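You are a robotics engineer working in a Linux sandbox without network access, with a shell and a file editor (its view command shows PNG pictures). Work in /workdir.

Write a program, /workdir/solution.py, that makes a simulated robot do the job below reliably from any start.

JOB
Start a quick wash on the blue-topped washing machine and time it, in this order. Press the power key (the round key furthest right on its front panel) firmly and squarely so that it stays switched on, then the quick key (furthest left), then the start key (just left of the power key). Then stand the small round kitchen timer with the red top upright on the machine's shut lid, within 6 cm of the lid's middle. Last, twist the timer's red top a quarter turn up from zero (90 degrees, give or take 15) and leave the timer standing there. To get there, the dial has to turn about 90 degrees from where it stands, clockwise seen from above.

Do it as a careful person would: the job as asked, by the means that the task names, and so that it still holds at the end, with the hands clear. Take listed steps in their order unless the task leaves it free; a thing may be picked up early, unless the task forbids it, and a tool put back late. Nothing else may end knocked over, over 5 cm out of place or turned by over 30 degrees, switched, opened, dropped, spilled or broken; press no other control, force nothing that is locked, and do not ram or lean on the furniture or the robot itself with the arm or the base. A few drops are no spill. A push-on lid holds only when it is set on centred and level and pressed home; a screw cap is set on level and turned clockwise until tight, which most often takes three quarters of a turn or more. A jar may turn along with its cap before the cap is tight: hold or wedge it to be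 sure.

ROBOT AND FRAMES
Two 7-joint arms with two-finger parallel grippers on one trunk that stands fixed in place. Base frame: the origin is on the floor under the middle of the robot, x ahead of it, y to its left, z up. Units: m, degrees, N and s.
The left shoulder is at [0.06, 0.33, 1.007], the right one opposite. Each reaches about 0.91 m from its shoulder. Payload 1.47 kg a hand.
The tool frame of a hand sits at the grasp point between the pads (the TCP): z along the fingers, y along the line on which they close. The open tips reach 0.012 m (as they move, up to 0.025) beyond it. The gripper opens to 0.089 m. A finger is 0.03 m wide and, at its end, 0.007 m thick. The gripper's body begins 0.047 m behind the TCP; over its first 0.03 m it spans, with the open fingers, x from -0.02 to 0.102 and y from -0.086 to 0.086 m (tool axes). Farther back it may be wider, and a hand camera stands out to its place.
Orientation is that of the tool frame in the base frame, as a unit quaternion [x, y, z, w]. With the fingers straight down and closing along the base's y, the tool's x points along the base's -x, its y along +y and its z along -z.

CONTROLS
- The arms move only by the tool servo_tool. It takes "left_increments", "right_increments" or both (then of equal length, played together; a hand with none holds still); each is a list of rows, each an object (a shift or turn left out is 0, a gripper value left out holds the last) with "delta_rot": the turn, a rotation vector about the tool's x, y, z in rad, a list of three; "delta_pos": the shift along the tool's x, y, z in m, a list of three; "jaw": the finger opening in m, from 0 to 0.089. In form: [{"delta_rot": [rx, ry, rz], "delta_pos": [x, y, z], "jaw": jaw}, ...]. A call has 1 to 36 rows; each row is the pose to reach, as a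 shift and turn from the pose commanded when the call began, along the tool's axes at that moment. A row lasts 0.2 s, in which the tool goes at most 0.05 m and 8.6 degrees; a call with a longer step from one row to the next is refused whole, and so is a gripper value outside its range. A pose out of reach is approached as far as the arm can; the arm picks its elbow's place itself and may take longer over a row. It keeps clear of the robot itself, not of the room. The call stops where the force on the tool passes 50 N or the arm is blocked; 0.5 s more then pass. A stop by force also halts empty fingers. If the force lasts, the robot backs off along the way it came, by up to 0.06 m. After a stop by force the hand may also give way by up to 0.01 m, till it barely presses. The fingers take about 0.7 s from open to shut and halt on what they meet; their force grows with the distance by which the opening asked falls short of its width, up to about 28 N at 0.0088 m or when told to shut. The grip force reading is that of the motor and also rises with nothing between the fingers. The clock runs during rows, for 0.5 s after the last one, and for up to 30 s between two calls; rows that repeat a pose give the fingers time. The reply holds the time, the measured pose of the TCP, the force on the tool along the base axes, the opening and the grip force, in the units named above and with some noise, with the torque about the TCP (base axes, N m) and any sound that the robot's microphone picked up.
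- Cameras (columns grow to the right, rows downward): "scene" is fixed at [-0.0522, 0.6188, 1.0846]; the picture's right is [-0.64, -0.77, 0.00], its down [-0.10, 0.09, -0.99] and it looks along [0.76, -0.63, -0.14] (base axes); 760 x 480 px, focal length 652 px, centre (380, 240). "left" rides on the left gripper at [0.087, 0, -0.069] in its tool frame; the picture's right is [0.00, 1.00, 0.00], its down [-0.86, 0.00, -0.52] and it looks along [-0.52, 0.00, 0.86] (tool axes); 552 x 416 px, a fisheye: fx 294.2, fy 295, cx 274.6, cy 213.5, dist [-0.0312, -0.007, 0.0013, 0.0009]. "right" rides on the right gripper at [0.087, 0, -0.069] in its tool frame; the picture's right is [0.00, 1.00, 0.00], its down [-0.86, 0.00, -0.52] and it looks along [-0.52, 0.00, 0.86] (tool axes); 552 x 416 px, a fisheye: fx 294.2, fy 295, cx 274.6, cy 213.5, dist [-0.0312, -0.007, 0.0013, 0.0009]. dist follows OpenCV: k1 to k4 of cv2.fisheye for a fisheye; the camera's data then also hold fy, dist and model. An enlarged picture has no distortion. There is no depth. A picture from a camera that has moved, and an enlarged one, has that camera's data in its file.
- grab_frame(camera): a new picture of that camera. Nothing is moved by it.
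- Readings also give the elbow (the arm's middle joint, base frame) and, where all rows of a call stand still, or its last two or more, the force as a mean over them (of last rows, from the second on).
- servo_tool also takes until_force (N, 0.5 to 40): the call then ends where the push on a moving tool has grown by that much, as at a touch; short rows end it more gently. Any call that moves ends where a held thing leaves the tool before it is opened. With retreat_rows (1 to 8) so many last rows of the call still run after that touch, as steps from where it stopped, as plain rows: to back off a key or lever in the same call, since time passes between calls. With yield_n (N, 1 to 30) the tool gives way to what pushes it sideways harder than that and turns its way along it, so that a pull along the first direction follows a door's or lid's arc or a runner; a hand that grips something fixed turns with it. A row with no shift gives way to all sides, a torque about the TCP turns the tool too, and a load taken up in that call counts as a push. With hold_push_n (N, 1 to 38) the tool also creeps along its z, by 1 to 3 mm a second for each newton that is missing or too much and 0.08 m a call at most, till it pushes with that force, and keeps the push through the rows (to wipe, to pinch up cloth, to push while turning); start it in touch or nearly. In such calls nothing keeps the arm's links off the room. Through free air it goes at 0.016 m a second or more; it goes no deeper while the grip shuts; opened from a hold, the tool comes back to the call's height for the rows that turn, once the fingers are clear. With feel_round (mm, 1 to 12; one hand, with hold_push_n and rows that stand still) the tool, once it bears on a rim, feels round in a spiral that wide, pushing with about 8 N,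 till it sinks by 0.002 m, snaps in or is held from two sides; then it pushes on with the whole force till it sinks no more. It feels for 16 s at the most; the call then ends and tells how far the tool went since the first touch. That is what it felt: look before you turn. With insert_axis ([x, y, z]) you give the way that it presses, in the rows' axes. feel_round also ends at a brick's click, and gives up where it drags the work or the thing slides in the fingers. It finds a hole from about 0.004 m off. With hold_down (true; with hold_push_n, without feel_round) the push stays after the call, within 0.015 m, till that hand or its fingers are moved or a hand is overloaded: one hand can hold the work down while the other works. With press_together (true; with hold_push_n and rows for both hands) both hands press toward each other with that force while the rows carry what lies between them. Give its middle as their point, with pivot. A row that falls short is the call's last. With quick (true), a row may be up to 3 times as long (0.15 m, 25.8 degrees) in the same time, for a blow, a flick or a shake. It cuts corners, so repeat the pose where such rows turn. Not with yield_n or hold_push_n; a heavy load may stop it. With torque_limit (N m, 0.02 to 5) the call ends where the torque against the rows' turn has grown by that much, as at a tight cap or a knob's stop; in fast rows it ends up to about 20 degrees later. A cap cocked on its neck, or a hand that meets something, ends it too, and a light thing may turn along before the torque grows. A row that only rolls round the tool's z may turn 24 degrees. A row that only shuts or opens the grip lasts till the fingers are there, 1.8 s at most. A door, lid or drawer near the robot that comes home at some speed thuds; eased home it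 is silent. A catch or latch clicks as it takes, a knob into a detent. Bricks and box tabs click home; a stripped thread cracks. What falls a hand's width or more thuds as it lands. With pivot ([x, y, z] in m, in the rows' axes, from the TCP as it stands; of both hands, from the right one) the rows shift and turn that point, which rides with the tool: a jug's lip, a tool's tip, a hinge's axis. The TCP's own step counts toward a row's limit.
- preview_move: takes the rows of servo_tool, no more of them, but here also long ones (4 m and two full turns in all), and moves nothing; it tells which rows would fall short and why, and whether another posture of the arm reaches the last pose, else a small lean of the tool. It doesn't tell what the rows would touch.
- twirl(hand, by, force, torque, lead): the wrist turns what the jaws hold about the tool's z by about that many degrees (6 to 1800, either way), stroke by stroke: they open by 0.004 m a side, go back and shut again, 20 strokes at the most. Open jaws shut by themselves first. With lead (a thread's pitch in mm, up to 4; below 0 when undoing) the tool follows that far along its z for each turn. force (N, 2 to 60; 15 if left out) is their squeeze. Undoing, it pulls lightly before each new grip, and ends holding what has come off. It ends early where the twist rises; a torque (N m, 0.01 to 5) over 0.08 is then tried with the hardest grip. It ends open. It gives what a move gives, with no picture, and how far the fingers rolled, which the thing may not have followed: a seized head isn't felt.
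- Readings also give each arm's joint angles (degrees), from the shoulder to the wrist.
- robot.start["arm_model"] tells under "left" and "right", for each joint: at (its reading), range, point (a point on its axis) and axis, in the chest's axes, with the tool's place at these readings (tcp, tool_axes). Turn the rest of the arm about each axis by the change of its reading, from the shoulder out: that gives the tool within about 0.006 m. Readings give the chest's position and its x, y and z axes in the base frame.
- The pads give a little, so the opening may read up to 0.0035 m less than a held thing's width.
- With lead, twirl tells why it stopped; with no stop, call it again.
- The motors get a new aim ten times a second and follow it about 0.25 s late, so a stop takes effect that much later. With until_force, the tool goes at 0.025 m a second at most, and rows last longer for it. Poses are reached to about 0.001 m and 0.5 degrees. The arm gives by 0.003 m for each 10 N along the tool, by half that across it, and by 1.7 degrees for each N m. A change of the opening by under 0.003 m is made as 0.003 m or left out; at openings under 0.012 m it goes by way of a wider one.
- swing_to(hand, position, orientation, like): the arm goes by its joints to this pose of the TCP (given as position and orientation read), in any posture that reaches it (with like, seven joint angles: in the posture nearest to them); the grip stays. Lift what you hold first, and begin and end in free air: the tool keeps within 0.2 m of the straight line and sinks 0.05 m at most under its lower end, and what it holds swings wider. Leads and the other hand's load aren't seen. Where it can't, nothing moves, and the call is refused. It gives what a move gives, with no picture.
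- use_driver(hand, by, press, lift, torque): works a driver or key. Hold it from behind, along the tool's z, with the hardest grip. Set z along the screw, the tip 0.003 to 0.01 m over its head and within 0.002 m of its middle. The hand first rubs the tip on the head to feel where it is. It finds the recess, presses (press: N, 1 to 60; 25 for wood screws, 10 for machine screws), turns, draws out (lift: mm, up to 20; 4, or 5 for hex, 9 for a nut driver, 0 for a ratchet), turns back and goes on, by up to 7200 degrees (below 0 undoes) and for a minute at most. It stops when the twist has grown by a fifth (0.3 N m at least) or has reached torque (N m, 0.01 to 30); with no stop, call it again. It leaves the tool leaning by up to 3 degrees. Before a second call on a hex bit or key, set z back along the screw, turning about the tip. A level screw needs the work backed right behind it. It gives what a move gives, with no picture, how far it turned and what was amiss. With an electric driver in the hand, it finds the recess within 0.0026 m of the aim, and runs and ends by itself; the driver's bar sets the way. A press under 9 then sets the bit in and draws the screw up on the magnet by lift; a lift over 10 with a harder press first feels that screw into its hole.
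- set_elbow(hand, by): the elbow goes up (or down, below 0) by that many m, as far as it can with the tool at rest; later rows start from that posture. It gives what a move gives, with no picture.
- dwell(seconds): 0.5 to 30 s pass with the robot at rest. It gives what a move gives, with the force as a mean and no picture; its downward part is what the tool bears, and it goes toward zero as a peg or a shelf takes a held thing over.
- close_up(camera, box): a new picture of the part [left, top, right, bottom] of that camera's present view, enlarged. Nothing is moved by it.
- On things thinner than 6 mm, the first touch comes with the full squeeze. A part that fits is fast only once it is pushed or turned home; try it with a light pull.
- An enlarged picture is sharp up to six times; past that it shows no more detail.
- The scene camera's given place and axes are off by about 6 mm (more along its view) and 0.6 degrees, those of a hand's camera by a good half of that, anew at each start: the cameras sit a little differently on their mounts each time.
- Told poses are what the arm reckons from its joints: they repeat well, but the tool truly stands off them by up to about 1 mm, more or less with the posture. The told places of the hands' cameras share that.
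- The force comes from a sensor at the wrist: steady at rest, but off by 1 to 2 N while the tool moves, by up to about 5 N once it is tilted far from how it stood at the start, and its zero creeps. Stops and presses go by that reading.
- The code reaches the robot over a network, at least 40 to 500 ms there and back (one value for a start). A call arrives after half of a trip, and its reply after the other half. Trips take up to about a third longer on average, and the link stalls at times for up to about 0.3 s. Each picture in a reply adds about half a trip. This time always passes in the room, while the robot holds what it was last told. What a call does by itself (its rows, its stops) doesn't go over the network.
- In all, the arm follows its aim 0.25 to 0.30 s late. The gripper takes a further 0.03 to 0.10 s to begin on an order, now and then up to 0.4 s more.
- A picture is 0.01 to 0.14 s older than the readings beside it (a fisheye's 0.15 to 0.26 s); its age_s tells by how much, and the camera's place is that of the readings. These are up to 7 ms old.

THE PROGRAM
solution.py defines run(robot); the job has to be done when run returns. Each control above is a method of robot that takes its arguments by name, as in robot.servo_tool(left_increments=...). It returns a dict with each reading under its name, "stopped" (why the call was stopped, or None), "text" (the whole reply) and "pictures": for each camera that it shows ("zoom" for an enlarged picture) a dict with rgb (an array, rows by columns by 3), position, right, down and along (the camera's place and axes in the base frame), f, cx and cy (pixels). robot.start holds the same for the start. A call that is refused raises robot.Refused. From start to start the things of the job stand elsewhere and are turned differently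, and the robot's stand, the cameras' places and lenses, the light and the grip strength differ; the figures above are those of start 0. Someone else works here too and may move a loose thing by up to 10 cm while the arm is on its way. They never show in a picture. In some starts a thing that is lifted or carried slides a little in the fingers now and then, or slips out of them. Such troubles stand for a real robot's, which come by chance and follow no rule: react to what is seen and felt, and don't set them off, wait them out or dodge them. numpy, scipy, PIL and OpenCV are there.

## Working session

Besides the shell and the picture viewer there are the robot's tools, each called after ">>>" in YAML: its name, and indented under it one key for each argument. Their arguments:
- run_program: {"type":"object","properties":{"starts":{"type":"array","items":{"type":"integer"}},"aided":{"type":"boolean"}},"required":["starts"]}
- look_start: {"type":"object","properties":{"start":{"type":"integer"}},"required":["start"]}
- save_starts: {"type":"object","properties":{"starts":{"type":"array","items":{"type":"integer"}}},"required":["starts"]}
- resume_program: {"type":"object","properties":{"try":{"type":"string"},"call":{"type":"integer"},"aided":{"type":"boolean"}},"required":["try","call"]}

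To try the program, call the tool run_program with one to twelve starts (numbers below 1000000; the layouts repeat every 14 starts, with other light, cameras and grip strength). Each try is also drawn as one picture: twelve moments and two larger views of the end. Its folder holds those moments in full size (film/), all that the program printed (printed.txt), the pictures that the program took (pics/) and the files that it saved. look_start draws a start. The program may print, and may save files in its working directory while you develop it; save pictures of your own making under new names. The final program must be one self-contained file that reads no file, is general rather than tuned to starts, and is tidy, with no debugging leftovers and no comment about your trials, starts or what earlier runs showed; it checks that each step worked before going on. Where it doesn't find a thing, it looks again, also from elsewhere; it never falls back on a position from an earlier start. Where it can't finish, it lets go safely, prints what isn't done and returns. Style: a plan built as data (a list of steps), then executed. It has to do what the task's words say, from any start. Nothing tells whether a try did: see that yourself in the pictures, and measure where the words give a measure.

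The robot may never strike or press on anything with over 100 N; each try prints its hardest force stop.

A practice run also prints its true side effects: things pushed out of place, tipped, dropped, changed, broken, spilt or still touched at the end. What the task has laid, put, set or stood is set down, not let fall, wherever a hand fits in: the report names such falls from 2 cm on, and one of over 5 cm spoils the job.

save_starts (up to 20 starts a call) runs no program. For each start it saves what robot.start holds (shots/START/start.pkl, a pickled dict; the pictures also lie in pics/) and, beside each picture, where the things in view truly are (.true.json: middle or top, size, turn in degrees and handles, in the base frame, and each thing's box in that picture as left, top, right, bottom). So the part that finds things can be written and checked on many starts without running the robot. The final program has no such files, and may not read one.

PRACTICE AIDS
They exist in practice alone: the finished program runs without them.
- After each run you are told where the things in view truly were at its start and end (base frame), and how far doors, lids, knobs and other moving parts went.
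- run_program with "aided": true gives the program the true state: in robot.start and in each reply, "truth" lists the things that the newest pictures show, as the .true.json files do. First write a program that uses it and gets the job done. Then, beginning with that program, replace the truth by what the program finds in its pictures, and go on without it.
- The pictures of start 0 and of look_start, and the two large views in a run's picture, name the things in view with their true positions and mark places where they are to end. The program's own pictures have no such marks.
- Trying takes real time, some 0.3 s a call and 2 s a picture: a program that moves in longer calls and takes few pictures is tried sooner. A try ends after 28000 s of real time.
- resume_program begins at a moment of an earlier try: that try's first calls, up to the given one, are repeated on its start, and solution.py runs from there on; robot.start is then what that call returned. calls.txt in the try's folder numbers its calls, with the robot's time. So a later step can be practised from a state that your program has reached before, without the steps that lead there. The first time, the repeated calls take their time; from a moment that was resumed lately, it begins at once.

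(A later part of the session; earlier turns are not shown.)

```bash
cd /workdir; grep -n "locate_key\|mount_error" runs/011_start*/printed.txt | sed 's/((pic.*-> / /' | cut -c1-150; sed -n '/done: press the start/,$p' runs/011_start5/printed.txt | grep -v "_bearing\|washer_from" | sed 's/; the commanded.*//' | cut -c1-190 | head -135
```

```text
runs/011_start2/printed.txt:15: mount_error [0.005, 0.001, 0.009] 
runs/011_start2/printed.txt:18: locate_key -> [0.278, -0.559, 0.867] [[1.2, 2.2, 0.0]]
runs/011_start2/printed.txt:30: locate_key -> [0.458, -0.325, 0.867] [[-1.6, -1.9, 0.0]]
runs/011_start2/printed.txt:42: locate_key -> [0.328, -0.492, 0.867] [[-0.5, 0.7, 0.0]]
runs/011_start3/printed.txt:14: mount_error [0.0, -0.005, -0.004] 
runs/011_start3/printed.txt:17: locate_key -> [0.592, -0.249, 0.867] [[0.1, 1.7, 0.0]]
runs/011_start3/printed.txt:29: locate_key -> [0.554, 0.045, 0.867] [[0.7, -2.2, 0.0]]
runs/011_start3/printed.txt:41: locate_key -> [0.581, -0.165, 0.867] [[0.5, 0.9, 0.0]]
runs/011_start3/printed.txt:58: mount_error [-0.005, 0.002, 0.003] 
runs/011_start5/printed.txt:14: mount_error [0.003, -0.002, 0.005] 
runs/011_start5/printed.txt:17: locate_key -> [0.542, -0.249, 0.867] [[0.2, 2.5, 0.0]]
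runs/011_start5/printed.txt:29: locate_key -> [0.505, 0.045, 0.867] [[1.9, -2.2, 0.0]]
runs/011_start5/printed.txt:41: locate_key -> [0.533, -0.165, 0.867] [[2.0, 0.6, 0.0]]
runs/011_start5/printed.txt:58: mount_error [0.001, 0.003, 0.004] 
runs/011_start6/printed.txt:14: mount_error [-0.001, 0.002, -0.0] 
runs/011_start6/printed.txt:17: locate_key -> [0.543, -0.248, 0.867] [[1.0, 2.8, 0.0]]
runs/011_start6/printed.txt:29: locate_key -> [0.503, 0.045, 0.867] [[0.4, -2.2, 0.0]]
runs/011_start6/printed.txt:41: locate_key -> [0.532, -0.164, 0.867] [[1.4, 2.2, 0.0]]
runs/011_start6/printed.txt:58: mount_error [-0.001, 0.004, 0.01] 
done: press the start key
  #47 t77.1 r n11   at[0.3804, -0.3299, 1.1482] F[-0.2, -0.2, -0.4] T-0.01 w0.0/16.1 q[9, -28, -6, 113, -3, 95, 4] 
  #49 t81.3 l n16   at[0.4965, -0.1061, 1.0158] F[-0.3, 0.1, 0.5] T0.0 w0.0889/0.0 q[35, 30, 15, 69, -8, 82, 2] 
  #51 t85.8 l n17   at[0.497, -0.1057, 1.0149] F[-0.7, 0.0, -0.1] T0.0 w0.0889/0.0 q[46, 30, -2, 69, 1, 82, 107] 
  #53 t89.0 l n10   at[0.4972, -0.1061, 1.0142] F[-0.6, -0.3, -0.1] T0.01 w0.0889/0.1 q[40, 30, 7, 69, -3, 81, 54] 
 mount_error((pic,pic,pic),(0.728,-0.076,7.375)) -> [0.001, 0.003, 0.004] 
  #56 t95.7 l n14   at[0.6273, 0.2663, 0.9953] F[-1.1, -0.4, 0.1] T0.04 w0.0889/0.1 q[17, -1, -11, 128, -1, 18, 0] 
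  #57 t96.9 l n1 0.085  at[0.6274, 0.2665, 0.9953] F[-0.9, -0.6, 0.1] T0.05 w0.0847/0.1 q[17, -1, -11, 128, -1, 18, 0] 
 sight_timer -> S([0.7094, 0.2558, 0.851],0.18) TRUE [0.711, 0.256, 0.853] ptr 48.0 tilt 0 dial 0.0 err [-1.6 -0.2 -2. ]
 find_rims(pic,[0.709, 0.256, 0.851],(0.728,-0.076,7.375)) -> (([0.717, 0.4, 0.913],0.065)) 
 plan_carry(,()) -> (([0.709, 0.256, 0.893],3.485,35.000),([0.733, -0.075, 0.922],-31.055,35.000)) 
  #64 t100.5 l n4   at[0.6637, 0.252, 0.9583] F[-0.8, -0.9, 0.2] T0.06 w0.0847/0.1 q[20, 10, -13, 122, -17, 16, 27] 
 sight_timer -> S([0.7896, 0.2837, 0.8497],0.24) TRUE [0.791, 0.284, 0.853] ptr 48.0 tilt 0 dial 0.0 err [-1.4 -0.3 -3.3]
 straddle_timer(,([0.709, 0.256, 0.893],3.485,35.000)) -> False 
  #68 t103.1 l n4   at[0.7083, 0.289, 0.9952] F[-0.8, -0.5, 0.2] T0.05 w0.0847/0.2 q[8, 13, -5, 111, 3, 21, -2] 
  #69 t104.0 l n1 0.085  at[0.7082, 0.289, 0.9952] F[-0.7, -0.6, 0.2] T0.05 w0.0847/0.0 q[8, 13, -5, 111, 3, 21, -2] 
 sight_timer -> S([0.7891, 0.2835, 0.8507],0.31) TRUE [0.791, 0.284, 0.853] ptr 48.0 tilt 0 dial 0.0 err [-1.9 -0.5 -2.3]
 find_rims(pic,[0.789, 0.284, 0.851],(0.728,-0.076,7.375)) -> (([0.719, 0.402, 0.913],0.065)) 
 plan_carry(,(([0.709, 0.256, 0.893],3.485,35.000))) -> (([0.789, 0.284, 0.893],-43.648,35.000),([0.733, -0.075, 0.922],-31.055,35.000)) 
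  #76 t108.4 l n8   at[0.7554, 0.316, 0.9585] F[-0.9, -0.2, 0.4] T0.06 w0.0847/0.1 q[-15, 30, 13, 88, 29, 42, -67] 
 sight_timer -> S([0.789, 0.2846, 0.8518],0.34) TRUE [0.791, 0.284, 0.853] ptr 48.0 tilt 0 dial 0.0 err [-2.   0.6 -1.2]
  #79 t110.5 l n3   at[0.7559, 0.316, 0.9588] F[-0.6, -0.4, 0.3] T0.06 w0.0847/0.0 q[-15, 30, 13, 88, 29, 42, -67] 
  #80 t114.7 l n17  [('until_', 4)] at[0.7889, 0.2839, 0.8937] F[-0.7, -0.3, 0.6] T0.06 w0.0847/0.1 q[-11, 41, 14, 82, 28, 36, -67] 
 sight_timer -> S([0.7899, 0.2845, 0.8497],0.34) TRUE [0.791, 0.284, 0.853] ptr 48.0 tilt 0 dial 0.0 err [-1.1  0.5 -3.3]
 straddle_timer(,([0.789, 0.284, 0.893],-43.648,35.000)) -> True 
  #83 t117.4 l n1 0.0  at[0.789, 0.2841, 0.894] F[-0.5, -0.4, 0.5] T0.07 w0.0619/20.3 q[-11, 41, 14, 82, 28, 36, -67] 
  #84 t119.3 l n6   at[0.7891, 0.2842, 0.9385] F[-0.5, 0.0, -1.1] T0.03 w0.0619/20.0 q[-11, 38, 13, 80, 26, 41, -63] 
  #85 t124.3 l n21   at[0.7338, -0.0757, 0.9384] F[-0.2, -0.4, -1.4] T0.04 w0.0619/20.2 q[35, 44, -6, 72, 7, 28, -4] 
  #86 t127.4 l n33  [('until_', 3)] at[0.7347, -0.0752, 0.9215] F[-0.4, -0.5, 0.3] T0.07 w0.0619/19.5 q[35, 45, -6, 74, 7, 26, -4] ["stopped in row 12 (left hand): the force on the tool chan
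  #87 t128.6 l n1 0.085  at[0.7347, -0.0752, 0.9216] F[-0.8, -0.4, 0.5] T0.07 w0.0851/0.0 q[35, 46, -6, 73, 7, 27, -4] 
  #88 t130.3 l n5   at[0.6904, -0.0487, 0.9946] F[-0.8, -0.6, 0.0] T0.07 w0.0851/0.0 q[36, 30, -6, 87, 6, 29, -4] 
  #89 t134.5 l n17   at[0.3805, 0.33, 1.1476] F[-0.4, -0.3, -0.1] T0.0 w0.0851/0.1 q[28, -30, -19, 113, -10, 96, 11] 
  #91 t138.4 r n14   at[0.6569, -0.1032, 0.9946] F[0.3, -0.4, 1.0] T0.04 w0.0/16.5 q[17, 11, 4, 113, -2, 21, 1] 
  #92 t139.9 r n1 0.085  at[0.6567, -0.1033, 0.9953] F[0.2, -0.4, 1.1] T0.04 w0.0851/0.0 q[17, 11, 4, 113, -2, 21, 1] 
 sight_timer -> S([0.7364, -0.0774, 0.8792],0.33) TRUE [0.736, -0.076, 0.88] ptr 61.0 tilt 0 dial 0.0 err [ 0.4 -1.4 -0.8]
done: stand the timer on the lid
  #96 t142.8 r n5   at[0.5803, -0.1361, 0.995] F[0.2, -0.4, 1.1] T0.03 w0.0851/0.1 q[16, -4, 5, 132, 1, 17, -1] 
 sight_timer -> S([0.7381, -0.0769, 0.8777],0.19) TRUE [0.736, -0.076, 0.88] ptr 61.0 tilt 0 dial 0.0 err [ 2.1 -0.9 -2.3]
  #100 t146.2 r n8   at[0.6613, 0.039, 0.9942] F[-0.1, -0.1, 0.9] T0.0 w0.0851/0.1 q[28, 24, 6, 94, -20, 28, 26] 
 sight_timer -> None TRUE [0.736, -0.076, 0.88] ptr 61.0 tilt 0 dial 0.0
  #103 t149.6 r n10   at[0.7556, -0.215, 0.9948] F[0.2, -0.3, 0.9] T0.03 w0.0851/0.1 q[-5, 25, 15, 95, 3, 27, -15] 
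 sight_timer -> S([0.7365, -0.0765, 0.88],0.30) TRUE [0.736, -0.076, 0.88] ptr 61.0 tilt 0 dial 0.0 err [ 0.5 -0.5 -0. ]
  #107 t153.4 r n10   at[0.5838, -0.0319, 0.9941] F[0.1, -0.2, 0.9] T0.02 w0.0851/0.1 q[17, 5, 13, 121, -19, 20, 25] 
 sight_timer -> S([0.7379, -0.0779, 0.8774],0.32) TRUE [0.736, -0.076, 0.88] ptr 61.0 tilt 0 dial 0.0 err [ 1.9 -1.9 -2.6]
  #111 t156.8 r n8   at[0.6521, -0.2114, 0.9953] F[0.2, -0.3, 1.3] T0.05 w0.0851/0.0 q[1, 5, 10, 120, 14, 20, -22] 
 sight_timer -> S([0.7372, -0.0759, 0.8778],0.15) TRUE [0.736, -0.076, 0.88] ptr 61.0 tilt 0 dial 0.0 err [ 1.2  0.1 -2.2]
 read_dial -> (None,None) TRUE [0.736, -0.076, 0.88] ptr 61.0 tilt 0 dial 0.0
  #114 preview: right hand would fall short: row 2, 3, 4, 5, 6, 7 (row 2: the arm is stretched; short by 0.03 m and 10.0 degrees; no clear posture reaches the last pose from here; it doe
 plan_stroke(,90.000,0.017) -> (([0.737, -0.076, 0.919],65.561,12.000),([0.737, -0.076, 0.919],-24.439,12.000)) 
  #116 t160.7 r n9   at[0.7304, -0.0916, 0.9965] F[-0.3, -0.1, 0.0] T-0.01 w0.0851/0.0 q[12, 51, 14, 40, -2, 82, -46] 
 sight_timer -> S([0.7365, -0.0768, 0.8799],0.25) TRUE [0.736, -0.076, 0.88] ptr 61.0 tilt 0 dial 0.0 err [ 0.5 -0.8 -0.1]
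  #119 t162.8 r n3   at[0.7303, -0.0916, 0.9969] F[0.0, 0.1, 0.1] T-0.01 w0.0851/0.1 q[11, 50, 14, 42, -2, 80, -46] 
  #120 t167.0 r n17  [('until_', 4)] at[0.7364, -0.077, 0.9193] F[0.1, 0.1, 0.1] T0.0 w0.0851/0.0 q[11, 52, 14, 51, -2, 70, -46] 
 sight_timer -> S([0.7366, -0.0774, 0.8798],0.52) TRUE [0.736, -0.076, 0.88] ptr 61.0 tilt 0 dial 0.0 err [ 0.6 -1.4 -0.2]
 straddle_timer(,([0.737, -0.076, 0.919],65.561,12.000)) -> True 
  #123 t169.5 r n1 0.0  at[0.7362, -0.0768, 0.9191] F[-0.3, 0.0, 0.0] T0.0 w0.0616/19.6 q[11, 52, 13, 52, -2, 69, -46] 
  #124 t173.1 r n14   at[0.7363, -0.0762, 0.919] F[-0.9, 0.1, -0.1] T0.01 w0.0616/20.0 q[28, 51, -9, 52, -1, 69, 47] 
  #125 t174.4 r n1 0.085  at[0.7365, -0.0767, 0.919] F[-0.2, -0.2, -0.1] T0.01 w0.0851/0.1 q[28, 51, -9, 52, -1, 69, 47] 
  #126 t176.2 r n5   at[0.7211, -0.0705, 0.9953] F[-0.2, -0.4, -0.2] T-0.01 w0.0851/0.1 q[28, 49, -9, 43, -1, 80, 47] 
 turn_timer(,90.000) -> None 
  #128 t179.0 r n9   at[0.6606, -0.1054, 0.9948] F[0.2, -0.4, 0.9] T0.04 w0.0851/0.1 q[21, 12, -1, 113, 0, 21, 1] 
  #129 t180.0 r n1 0.085  at[0.6606, -0.1054, 0.995] F[0.3, -0.5, 1.0] T0.05 w0.0851/0.0 q[21, 12, -1, 113, 0, 21, 1] 
 sight_timer -> S([0.7365, -0.0776, 0.8793],0.33) TRUE [0.736, -0.076, 0.88] ptr 331.0 tilt 0 dial 0.0 err [ 0.5 -1.6 -0.7]
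  #133 t183.3 r n7   at[0.7543, -0.2148, 0.9951] F[0.2, -0.2, 0.9] T0.02 w0.0851/0.0 q[6, 24, 3, 95, 13, 28, -22] 
 sight_timer -> S([0.7369, -0.0769, 0.8802],0.24) TRUE [0.736, -0.076, 0.88] ptr 331.0 tilt 0 dial 0.0 err [ 0.9 -0.9  0.2]
 read_dial -> (332.000,360.604) TRUE [0.736, -0.076, 0.88] ptr 331.0 tilt 0 dial 0.0
  #136 preview: right hand would fall short: row 2, 3, 4, 5, 6, 7 (row 2: the arm is stretched; short by 0.036 m and 14.0 degrees; no clear posture reaches the last pose from here; it do
 plan_stroke(,90.000,0.017) -> (([0.737, -0.077, 0.919],65.496,12.000),([0.737, -0.077, 0.919],-24.504,12.000)) 
  #138 t187.3 r n9   at[0.73, -0.0927, 0.9969] F[0.1, -0.1, -0.4] T-0.01 w0.0851/0.0 q[12, 49, 11, 42, 1, 80, -47] 
 sight_timer -> S([0.7369, -0.077, 0.8799],0.23) TRUE [0.736, -0.076, 0.88] ptr 331.0 tilt 0 dial 0.0 err [ 0.9 -1.  -0.1]
  #141 t189.5 r n3   at[0.7299, -0.0925, 0.9966] F[0.0, -0.1, -0.1] T0.0 w0.0851/0.1 q[12, 49, 11, 42, 1, 80, -47] 
  #142 t193.7 r n17  [('until_', 4)] at[0.737, -0.0768, 0.9189] F[0.2, -0.1, -0.4] T0.01 w0.0851/0.0 q[13, 51, 11, 52, 0, 69, -47] 
 sight_timer -> S([0.7372, -0.0773, 0.88],0.51) TRUE [0.736, -0.076, 0.88] ptr 331.0 tilt 0 dial 0.0 err [ 1.2 -1.3 -0. ]
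 straddle_timer(,([0.737, -0.077, 0.919],65.496,12.000)) -> True 
  #145 t195.8 r n1 0.0  at[0.7369, -0.0766, 0.9191] F[0.3, -0.3, 0.0] T0.01 w0.0616/19.5 q[13, 51, 11, 52, 1, 69, -47] 
  #146 t199.4 r n14   at[0.737, -0.0765, 0.9191] F[-0.6, 0.0, 0.1] T0.02 w0.0616/19.8 q[29, 51, -12, 52, 1, 69, 47] 
  #147 t200.7 r n1 0.085  at[0.737, -0.0765, 0.9191] F[-0.2, 0.1, 0.0] T0.0 w0.0851/0.2 q[29, 51, -12, 52, 1, 69, 47] 
  #148 t202.5 r n5   at[0.7218, -0.0698, 0.9945] F[-0.2, -0.1, -0.1] T0.0 w0.0851/0.0 q[30, 49, -12, 43, 0, 80, 47] 
 turn_timer(,90.000) -> None 
  #150 t205.3 r n9   at[0.6612, -0.1061, 0.995] F[-0.1, -0.5, 1.0] T0.03 w0.0851/0.1 q[26, 12, -6, 112, 4, 21, -2] 
  #151 t206.3 r n1 0.085  at[0.6613, -0.1059, 0.995] F[-0.1, -0.5, 0.8] T0.04 w0.0851/0.0 q[26, 12, -6, 112, 3, 21, -2] 
 sight_timer -> S([0.737, -0.0775, 0.8794],0.30) TRUE [0.737, -0.076, 0.88] ptr 241.0 tilt 0 dial 0.0 err [-0.  -1.5 -0.6]
  #155 t209.3 r n6   at[0.6508, -0.2108, 0.9959] F[0.3, -0.5, 0.7] T0.04 w0.0851/0.0 q[16, 5, -5, 121, 16, 20, -23] 
 sight_timer -> S([0.7382, -0.076, 0.8779],0.17) TRUE [0.737, -0.076, 0.88] ptr 241.0 tilt 0 dial 0.0 err [ 1.2 -0.  -2.1]
 read_dial -> (240.000,240.304) TRUE [0.737, -0.076, 0.88] ptr 241.0 tilt 0 dial 0.0
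  #158 preview: right hand would fall short: row 2, 3, 4, 5, 6, 7 (row 2: the arm is stretched; short by 0.036 m and 12.0 degrees; no clear posture reaches the last pose from here; it do
  #159 preview: right hand would fall short: row 2, 7 (row 2: the arm is stretched; short by 0.007 m and 2.0 degrees; no clear posture reaches the last pose from here; it does with the t
 plan_stroke(,92.696,0.041) -> (([0.738, -0.076, 0.944],66.874,22.000),([0.738, -0.076, 0.944],-25.822,22.000)) 
  #161 t213.5 r n9   at[0.7112, -0.0632, 1.0187] F[-0.1, -0.2, 0.5] T0.01 w0.0851/0.0 q[36, 38, -14, 61, -9, 68, 54] 
 sight_timer -> S([0.7361, -0.0771, 0.882],0.32) TRUE [0.737, -0.076, 0.88] ptr 241.0 tilt 0 dial 0.0 err [-0.9 -1.1  2. ]
  #164 t215.7 r n3   at[0.7093, -0.0645, 1.0185] F[-0.5, -0.1, 0.3] T0.01 w0.0851/0.1 q[36, 38, -14, 62, -10, 67, 54] 
  #165 t219.8 r n17  [('until_', 4)] at[0.736, -0.0771, 0.9441] F[-0.6, -0.4, 0.2] T0.03 w0.0851/0.0 q[33, 44, -14, 65, -9, 59, 55] 
 sight_timer -> S([0.7358, -0.0772, 0.8792],0.38) TRUE [0.737, -0.076, 0.88] ptr 241.0 tilt 0 dial 0.0 err [-1.2 -1.2 -0.8]
 straddle_timer(,([0.738, -0.076, 0.944],-25.822,22.000)) -> True 
  #168 t222.5 r n1 0.0  at[0.7359, -0.0769, 0.9443] F[-0.5, -0.2, 0.3] T0.01 w0.0619/20.2 q[33, 44, -14, 65, -9, 59, 55] 
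  #169 t223.8 r n1 0.085  at[0.736, -0.0769, 0.9443] F[-0.4, -0.3, 0.2] T0.03 w0.0851/0.1 q[33, 44, -14, 65, -9, 59, 55] 
  #170 t227.6 r n15   at[0.7361, -0.0769, 0.9436] F[0.0, -0.1, 0.3] T0.0 w0.0851/0.1 q[3, 44, 21, 65, 2, 58, -51] 
  #171 t229.5 r n1 0.0  at[0.7361, -0.077, 0.9446] F[-0.1, 0.2, 2.6] T0.01 w0.0616/20.2 q[3, 44, 21, 65, 2, 58, -51] 
  #172 t230.8 r n3   at[0.7365, -0.0768, 0.9443] F[-5.1, -2.2, 15.0] T0.02 w0.0616/19.6 q[3, 44, 21, 66, 3, 57, -52] 
  #173 t232.2 r n3   at[0.7366, -0.077, 0.943] F[-1.3, -0.3, 17.0] T0.07 w0.0616/20.1 q[2, 44, 22, 67, 3, 56, -52] 
  #174 t233.6 r n3   at[0.7365, -0.0769, 0.9384] F[0.9, -0.5, 15.5] T0.08 w0.0612/19.8 q[2, 44, 22, 66, 3, 56, -52] 
  #175 t234.9 r n3   at[0.7367, -0.0769, 0.9328] F[0.5, 0.0, 14.3] T0.15 w0.0616/20.0 q[2, 45, 22, 66, 3, 57, -52] 
  #176 t240.5 r n24   at[0.7346, -0.0774, 0.9254] F[-0.9, 0.3, 6.5] T0.04 w0.0612/19.8 q[35, 44, -15, 68, -8, 56, 54] 
  #177 t241.9 r n3   at[0.7348, -0.0774, 0.9254] F[-1.4, -0.9, 4.6] T0.05 w0.0612/20.0 q[35, 44, -15, 67, -8, 56, 55] 
  #178 t243.2 r n3   at[0.7341, -0.078, 0.9255] F[0.4, 0.5, 3.3] T0.04 w0.0612/19.9 q[35, 44, -15, 68, -8, 55, 55] 
  #179 t244.4 r n1 0.085  at[0.7339, -0.0782, 0.9239] F[-0.6, -0.5, 0.3] T0.05 w0.0847/0.0 q[35, 44, -15, 68, -8, 55, 55] 
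  #180 t246.2 r n5   at[0.7075, -0.0658, 0.9951] F[-0.7, -0.4, 0.4] T0.04 w0.0847/0.1 q[37, 37, -16, 67, -9, 63, 55] 
 twist_dial(,92.696) -> 93.167 
  #182 t249.0 r n9   at[0.6506, -0.211, 0.9954] F[-0.1, -0.3, 1.1] T0.03 w0.0847/0.0 q[16, 5, -5, 121, 16, 20, -23] 
 sight_timer -> S([0.7349, -0.0774, 0.8778],0.17) TRUE [0.733, -0.078, 0.88] ptr 146.0 tilt 0 dial 1.0 err [ 1.9  0.6 -2.2]
  #186 t251.8 r n5   at[0.5787, -0.136, 0.9961] F[0.1, -0.3, 1.2] T0.03 w0.0847/0.1 q[21, -4, 0, 132, 0, 17, 0] 
 sight_timer -> S([0.7354, -0.0784, 0.8782],0.20) TRUE [0.733, -0.078, 0.88] ptr 146.0 tilt 0 dial 1.0 err [ 2.4 -0.4 -1.8]
  #190 t255.2 r n8   at[0.7532, -0.2151, 0.995] F[-0.2, -0.4, 1.1] T0.03 w0.0847/0.0 q[10, 24, -2, 95, 16, 28, -24] 
 sight_timer -> S([0.7339, -0.0779, 0.8801],0.27) TRUE [0.733, -0.078, 0.88] ptr 146.0 tilt 0 dial 1.0 err [0.9 0.1 0.1]
  #194 t259.0 r n10   at[0.5813, -0.0331, 0.9948] F[0.0, -0.7, 1.0] T0.07 w0.0847/0.0 q[36, 5, -6, 121, -15, 20, 22] 
 sight_timer -> S([0.7353, -0.0797, 0.8776],0.25) TRUE [0.733, -0.078, 0.88] ptr 146.0 tilt 0 dial 1.0 err [ 2.3 -1.7 -2.4]
 read_dial -> (145.000,120.332) TRUE [0.733, -0.078, 0.88] ptr 146.0 tilt 0 dial 1.0
  #198 t262.0 r n6   at[0.6585, -0.108, 0.995] F[0.0, -0.4, 0.9] T0.03 w0.0847/0.1 q[25, 11, -5, 113, 2, 20, -1] 
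  #199 t263.0 r n1 0.085  at[0.6584, -0.1081, 0.9949] F[0.1, -0.3, 1.0] T0.02 w0.0847/0.1 q[25, 11, -5, 113, 2, 20, -1] 
 sight_timer -> S([0.7337, -0.0786, 0.8794],0.34) TRUE [0.733, -0.078, 0.88] ptr 146.0 tilt 0 dial 1.0 err [ 0.7 -0.6 -0.6]
  #203 t266.2 r n6   at[0.5815, -0.034, 0.9946] F[-0.2, -0.5, 1.0] T0.04 w0.0847/0.1 q[35, 4, -6, 122, -15, 20, 22] 
 sight_timer -> S([0.7354, -0.0795, 0.8772],0.30) TRUE [0.733, -0.078, 0.88] ptr 146.0 tilt 0 dial 1.0 err [ 2.4 -1.5 -2.8]
 read_dial -> (146.000,121.238) TRUE [0.733, -0.078, 0.88] ptr 146.0 tilt 0 dial 1.0
  #206 preview: right hand would fall short: row 2, 3, 4, 5, 6, 7 (row 2: the arm is stretched; short by 0.034 m and 12.0 degrees; no clear posture reaches the last pose from here; it do
  #207 preview: right hand would fall short: row 2, 7 (row 2: the arm is stretched; short by 0.004 m and 1.0 degrees; no clear posture reaches the last pose from here; it does with the t
 plan_stroke(,91.762,0.041) -> (([0.735, -0.08, 0.944],66.223,22.000),([0.735, -0.08, 0.944],-25.539,22.000)) 
  #209 t270.3 r n9   at[0.7086, -0.0654, 1.0195] F[-0.3, 0.2, 0.6] T0.01 w0.0847/0.1 q[37, 38, -15, 62, -8, 67, 53] 
 sight_timer -> S([0.7331, -0.0784, 0.8821],0.33) TRUE [0.733, -0.078, 0.88] ptr 146.0 tilt 0 dial 1.0 err [ 0.1 -0.4  2.1]
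  #212 t272.4 r n3   at[0.7059, -0.0656, 1.0175] F[-0.4, -0.3, 0.5] T0.03 w0.0847/0.1 q[37, 37, -15, 64, -9, 66, 54] 
  #213 t276.6 r n17  [('until_', 4)] at[0.7331, -0.0785, 0.9444] F[-0.3, -0.1, 0.4] T0.01 w0.0847/0.1 q[34, 42, -15, 67, -8, 57, 54] 
 sight_timer -> S([0.7329, -0.0787, 0.8794],0.41) TRUE [0.733, -0.078, 0.88] ptr 146.0 tilt 0 dial 1.0 err [-0.1 -0.7 -0.6]
 straddle_timer(,([0.735, -0.08, 0.944],-25.539,22.000)) -> True 
  #216 t279.2 r n1 0.0  at[0.7329, -0.0784, 0.9447] F[-0.6, -0.1, 0.3] T0.01 w0.0612/20.1 q[34, 42, -15, 68, -8, 57, 54] 
  #217 t280.4 r n1 0.085  at[0.7329, -0.0784, 0.9447] F[-0.3, 0.0, 0.4] T0.01 w0.0847/0.1 q[34, 42, -15, 68, -8, 57, 54] 
  #218 t284.2 r n15   at[0.7332, -0.0783, 0.9445] F[0.0, -0.3, 0.8] T0.01 w0.0847/0.1 q[4, 43, 19, 66, 4, 58, -51] 
```

```bash
cd /workdir; grep "^  #" runs/011_start2/printed.txt | sed 's/F\[.*q\[/q[/' | cut -c1-110 | awk 'NR%2==0' | head -70; grep "twist_dial\|read_dial\|straddle" runs/011_start2/printed.txt | cut -c1-150
```

```text
  #8 t9.9 l n7   at[0.3792, 0.33, 1.1475] q[10, -28, -7, 114, -3, 95, 4] 
  #10 t17.1 r n6   at[0.3798, -0.3301, 1.1464] q[-11, -28, 8, 114, 3, 94, -4] 
  #14 t25.6 r n17   at[0.3448, -0.4306, 1.0152] q[-11, -35, -7, 140, -4, 75, -33] 
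  #18 t32.9 r n3   at[0.3447, -0.4312, 1.0151] q[-23, -35, 2, 140, 2, 75, 16] 
  #22 t37.7 r n9   at[0.278, -0.5583, 0.9055] q[-31, -27, -15, 152, -8, 54, -3] 
  #24 t43.2 r n3   at[0.2784, -0.5592, 0.9613] q[-31, -31, -14, 146, -8, 65, -2] 
  #28 t47.4 r n3   at[0.3468, -0.4261, 1.0145] q[-22, -35, 3, 140, 2, 74, 17] 
  #32 t51.7 r n9   at[0.4581, -0.3251, 0.9056] q[-17, -9, 17, 137, 3, 52, 36] 
  #34 t57.2 r n3   at[0.4589, -0.325, 0.9612] q[-16, -13, 16, 132, 4, 62, 35] 
  #38 t61.6 r n3   at[0.3468, -0.4242, 1.0151] q[-21, -35, 2, 140, 1, 75, 18] 
  #42 t65.5 r n7   at[0.3289, -0.4923, 0.9064] q[-25, -27, -6, 153, -3, 54, 9] 
  #44 t71.1 r n3   at[0.329, -0.4923, 0.9611] q[-25, -31, -6, 146, -3, 65, 9] 
  #49 t77.6 r n15   at[0.7734, -0.3945, 0.9967] q[-14, 26, 10, 93, -9, 27, 6] 
  #57 t82.6 r n4   at[0.8093, -0.3891, 0.9591] q[-12, 35, 9, 84, -10, 26, 6] 
  #61 t89.1 r n18  [('until_', 4)] at[0.855, -0.3927, 0.8932] q[-10, 50, 8, 70, -11, 26, 6] 
  #65 t94.1 r n6   at[0.8548, -0.3925, 0.9386] q[-10, 47, 8, 68, -10, 31, 5] 
  #67 t102.0 r n33  [('until_', 3)] at[0.5358, -0.5701, 0.9213] q[-26, 0, -1, 141, -1, 3, 1] ["stopped in row 
  #69 t105.0 r n5   at[0.4889, -0.5462, 0.9947] q[-26, -18, -1, 146, -1, 17, 1] 
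  #72 t107.6 r n1 0.085  at[0.4623, -0.533, 0.9948] q[-25, -25, -2, 151, -1, 18, 1] 
  #80 t114.0 r n8   at[0.5678, -0.4373, 0.9948] q[-35, -11, 24, 137, -14, 20, 28] 
  #87 t119.9 r n3   at[0.5356, -0.5709, 0.9966] q[-43, 12, 18, 98, -4, 71, 47] 
  #91 t126.8 r n1 0.0  at[0.5362, -0.57, 0.9158] q[-42, 15, 16, 107, -5, 58, 49] 
  #93 t132.0 r n1 0.085  at[0.5362, -0.5707, 0.916] q[-53, 16, 28, 107, -8, 59, -39] 
  #96 t136.8 r n10   at[0.4627, -0.5324, 0.9947] q[-56, -28, 31, 150, 33, 22, -24] 
  #101 t140.8 r n6   at[0.4652, -0.4267, 0.9952] q[-51, -41, 42, 154, 36, 28, -9] 
  #108 t146.9 r n3   at[0.5372, -0.5682, 1.02] q[-83, 23, 69, 94, -22, 78, 62] 
  #112 t153.7 r n1 0.0  at[0.5374, -0.5679, 0.9398] q[-82, 27, 65, 104, -27, 67, 65] 
  #114 t158.7 r n15   at[0.5374, -0.5678, 0.9395] q[-89, 42, 80, 102, -43, 76, -18] 
  #116 t162.0 r n3   at[0.5389, -0.5683, 0.9388] q[-88, 42, 80, 102, -43, 75, -18] 
  #118 t169.0 r n24   at[0.5387, -0.568, 0.9359] q[-82, 28, 65, 103, -27, 67, 65] 
  #120 t171.9 r n3   at[0.536, -0.5678, 0.9366] q[-82, 28, 65, 103, -27, 67, 65] 
  #122 t174.6 r n4   at[0.5365, -0.5689, 0.9951] q[-83, 25, 68, 97, -23, 75, 63] 
  #128 t180.7 r n6   at[0.4619, -0.5312, 0.9953] q[-146, 46, 124, 146, -66, 42, 47] 
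  #133 t184.6 r n6   at[0.463, -0.424, 0.995] q[-143, 44, 138, 151, -64, 45, 61] 
  #140 t190.1 r n3   at[0.5343, -0.5665, 1.0201] q[-87, 28, 76, 94, -28, 80, 24] 
  #144 t197.1 r n1 0.0  at[0.5338, -0.5658, 0.94] q[-87, 31, 73, 104, -32, 68, 27] 
  #146 t199.8 r n4   at[0.5338, -0.5658, 0.94] q[-88, 33, 74, 104, -34, 69, 18] 
  #148 t203.1 r n3   at[0.5359, -0.5663, 0.9392] q[-88, 33, 75, 104, -35, 69, 19] 
  #150 t206.0 r n3   at[0.5361, -0.5659, 0.9388] q[-87, 31, 73, 105, -33, 67, 27] 
  #152 t208.5 r n1 0.085  at[0.5331, -0.5654, 0.9387] q[-87, 31, 72, 104, -32, 69, 27] 
  #155 t212.5 r n7   at[0.4626, -0.4234, 0.9947] q[-149, 41, 142, 152, -59, 41, 58] 
  #160 t216.8 r n1 0.085  at[0.4613, -0.5296, 0.9946] q[-151, 41, 127, 146, -61, 37, 43] 
 straddle_timer(,([0.855, -0.393, 0.894],-4.500,35.000)) -> True 
 read_dial -> (23.000,-0.710) TRUE [0.534, -0.573, 0.88] ptr 24.0 tilt 0 dial 0.0
 straddle_timer(,([0.535, -0.57, 0.916],-71.833,0.000)) -> True 
 read_dial -> (115.000,119.440) TRUE [0.536, -0.571, 0.88] ptr 114.0 tilt 0 dial 0.0
 straddle_timer(,([0.537, -0.57, 0.94],-73.464,0.000)) -> True 
 twist_dial(,93.560) -> 93.474 
 read_dial -> (109.000,83.529) TRUE [0.534, -0.568, 0.88] ptr 110.0 tilt 0 dial 84.1
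 read_dial -> (109.000,82.850) TRUE [0.534, -0.568, 0.88] ptr 110.0 tilt 0 dial 83.4
 straddle_timer(,([0.535, -0.566, 0.94],-31.526,0.000)) -> True 
 twist_dial(,10.150) -> 10.005 
 read_dial -> (109.000,90.844) TRUE [0.533, -0.568, 0.88] ptr 109.0 tilt 0 dial 91.0
```

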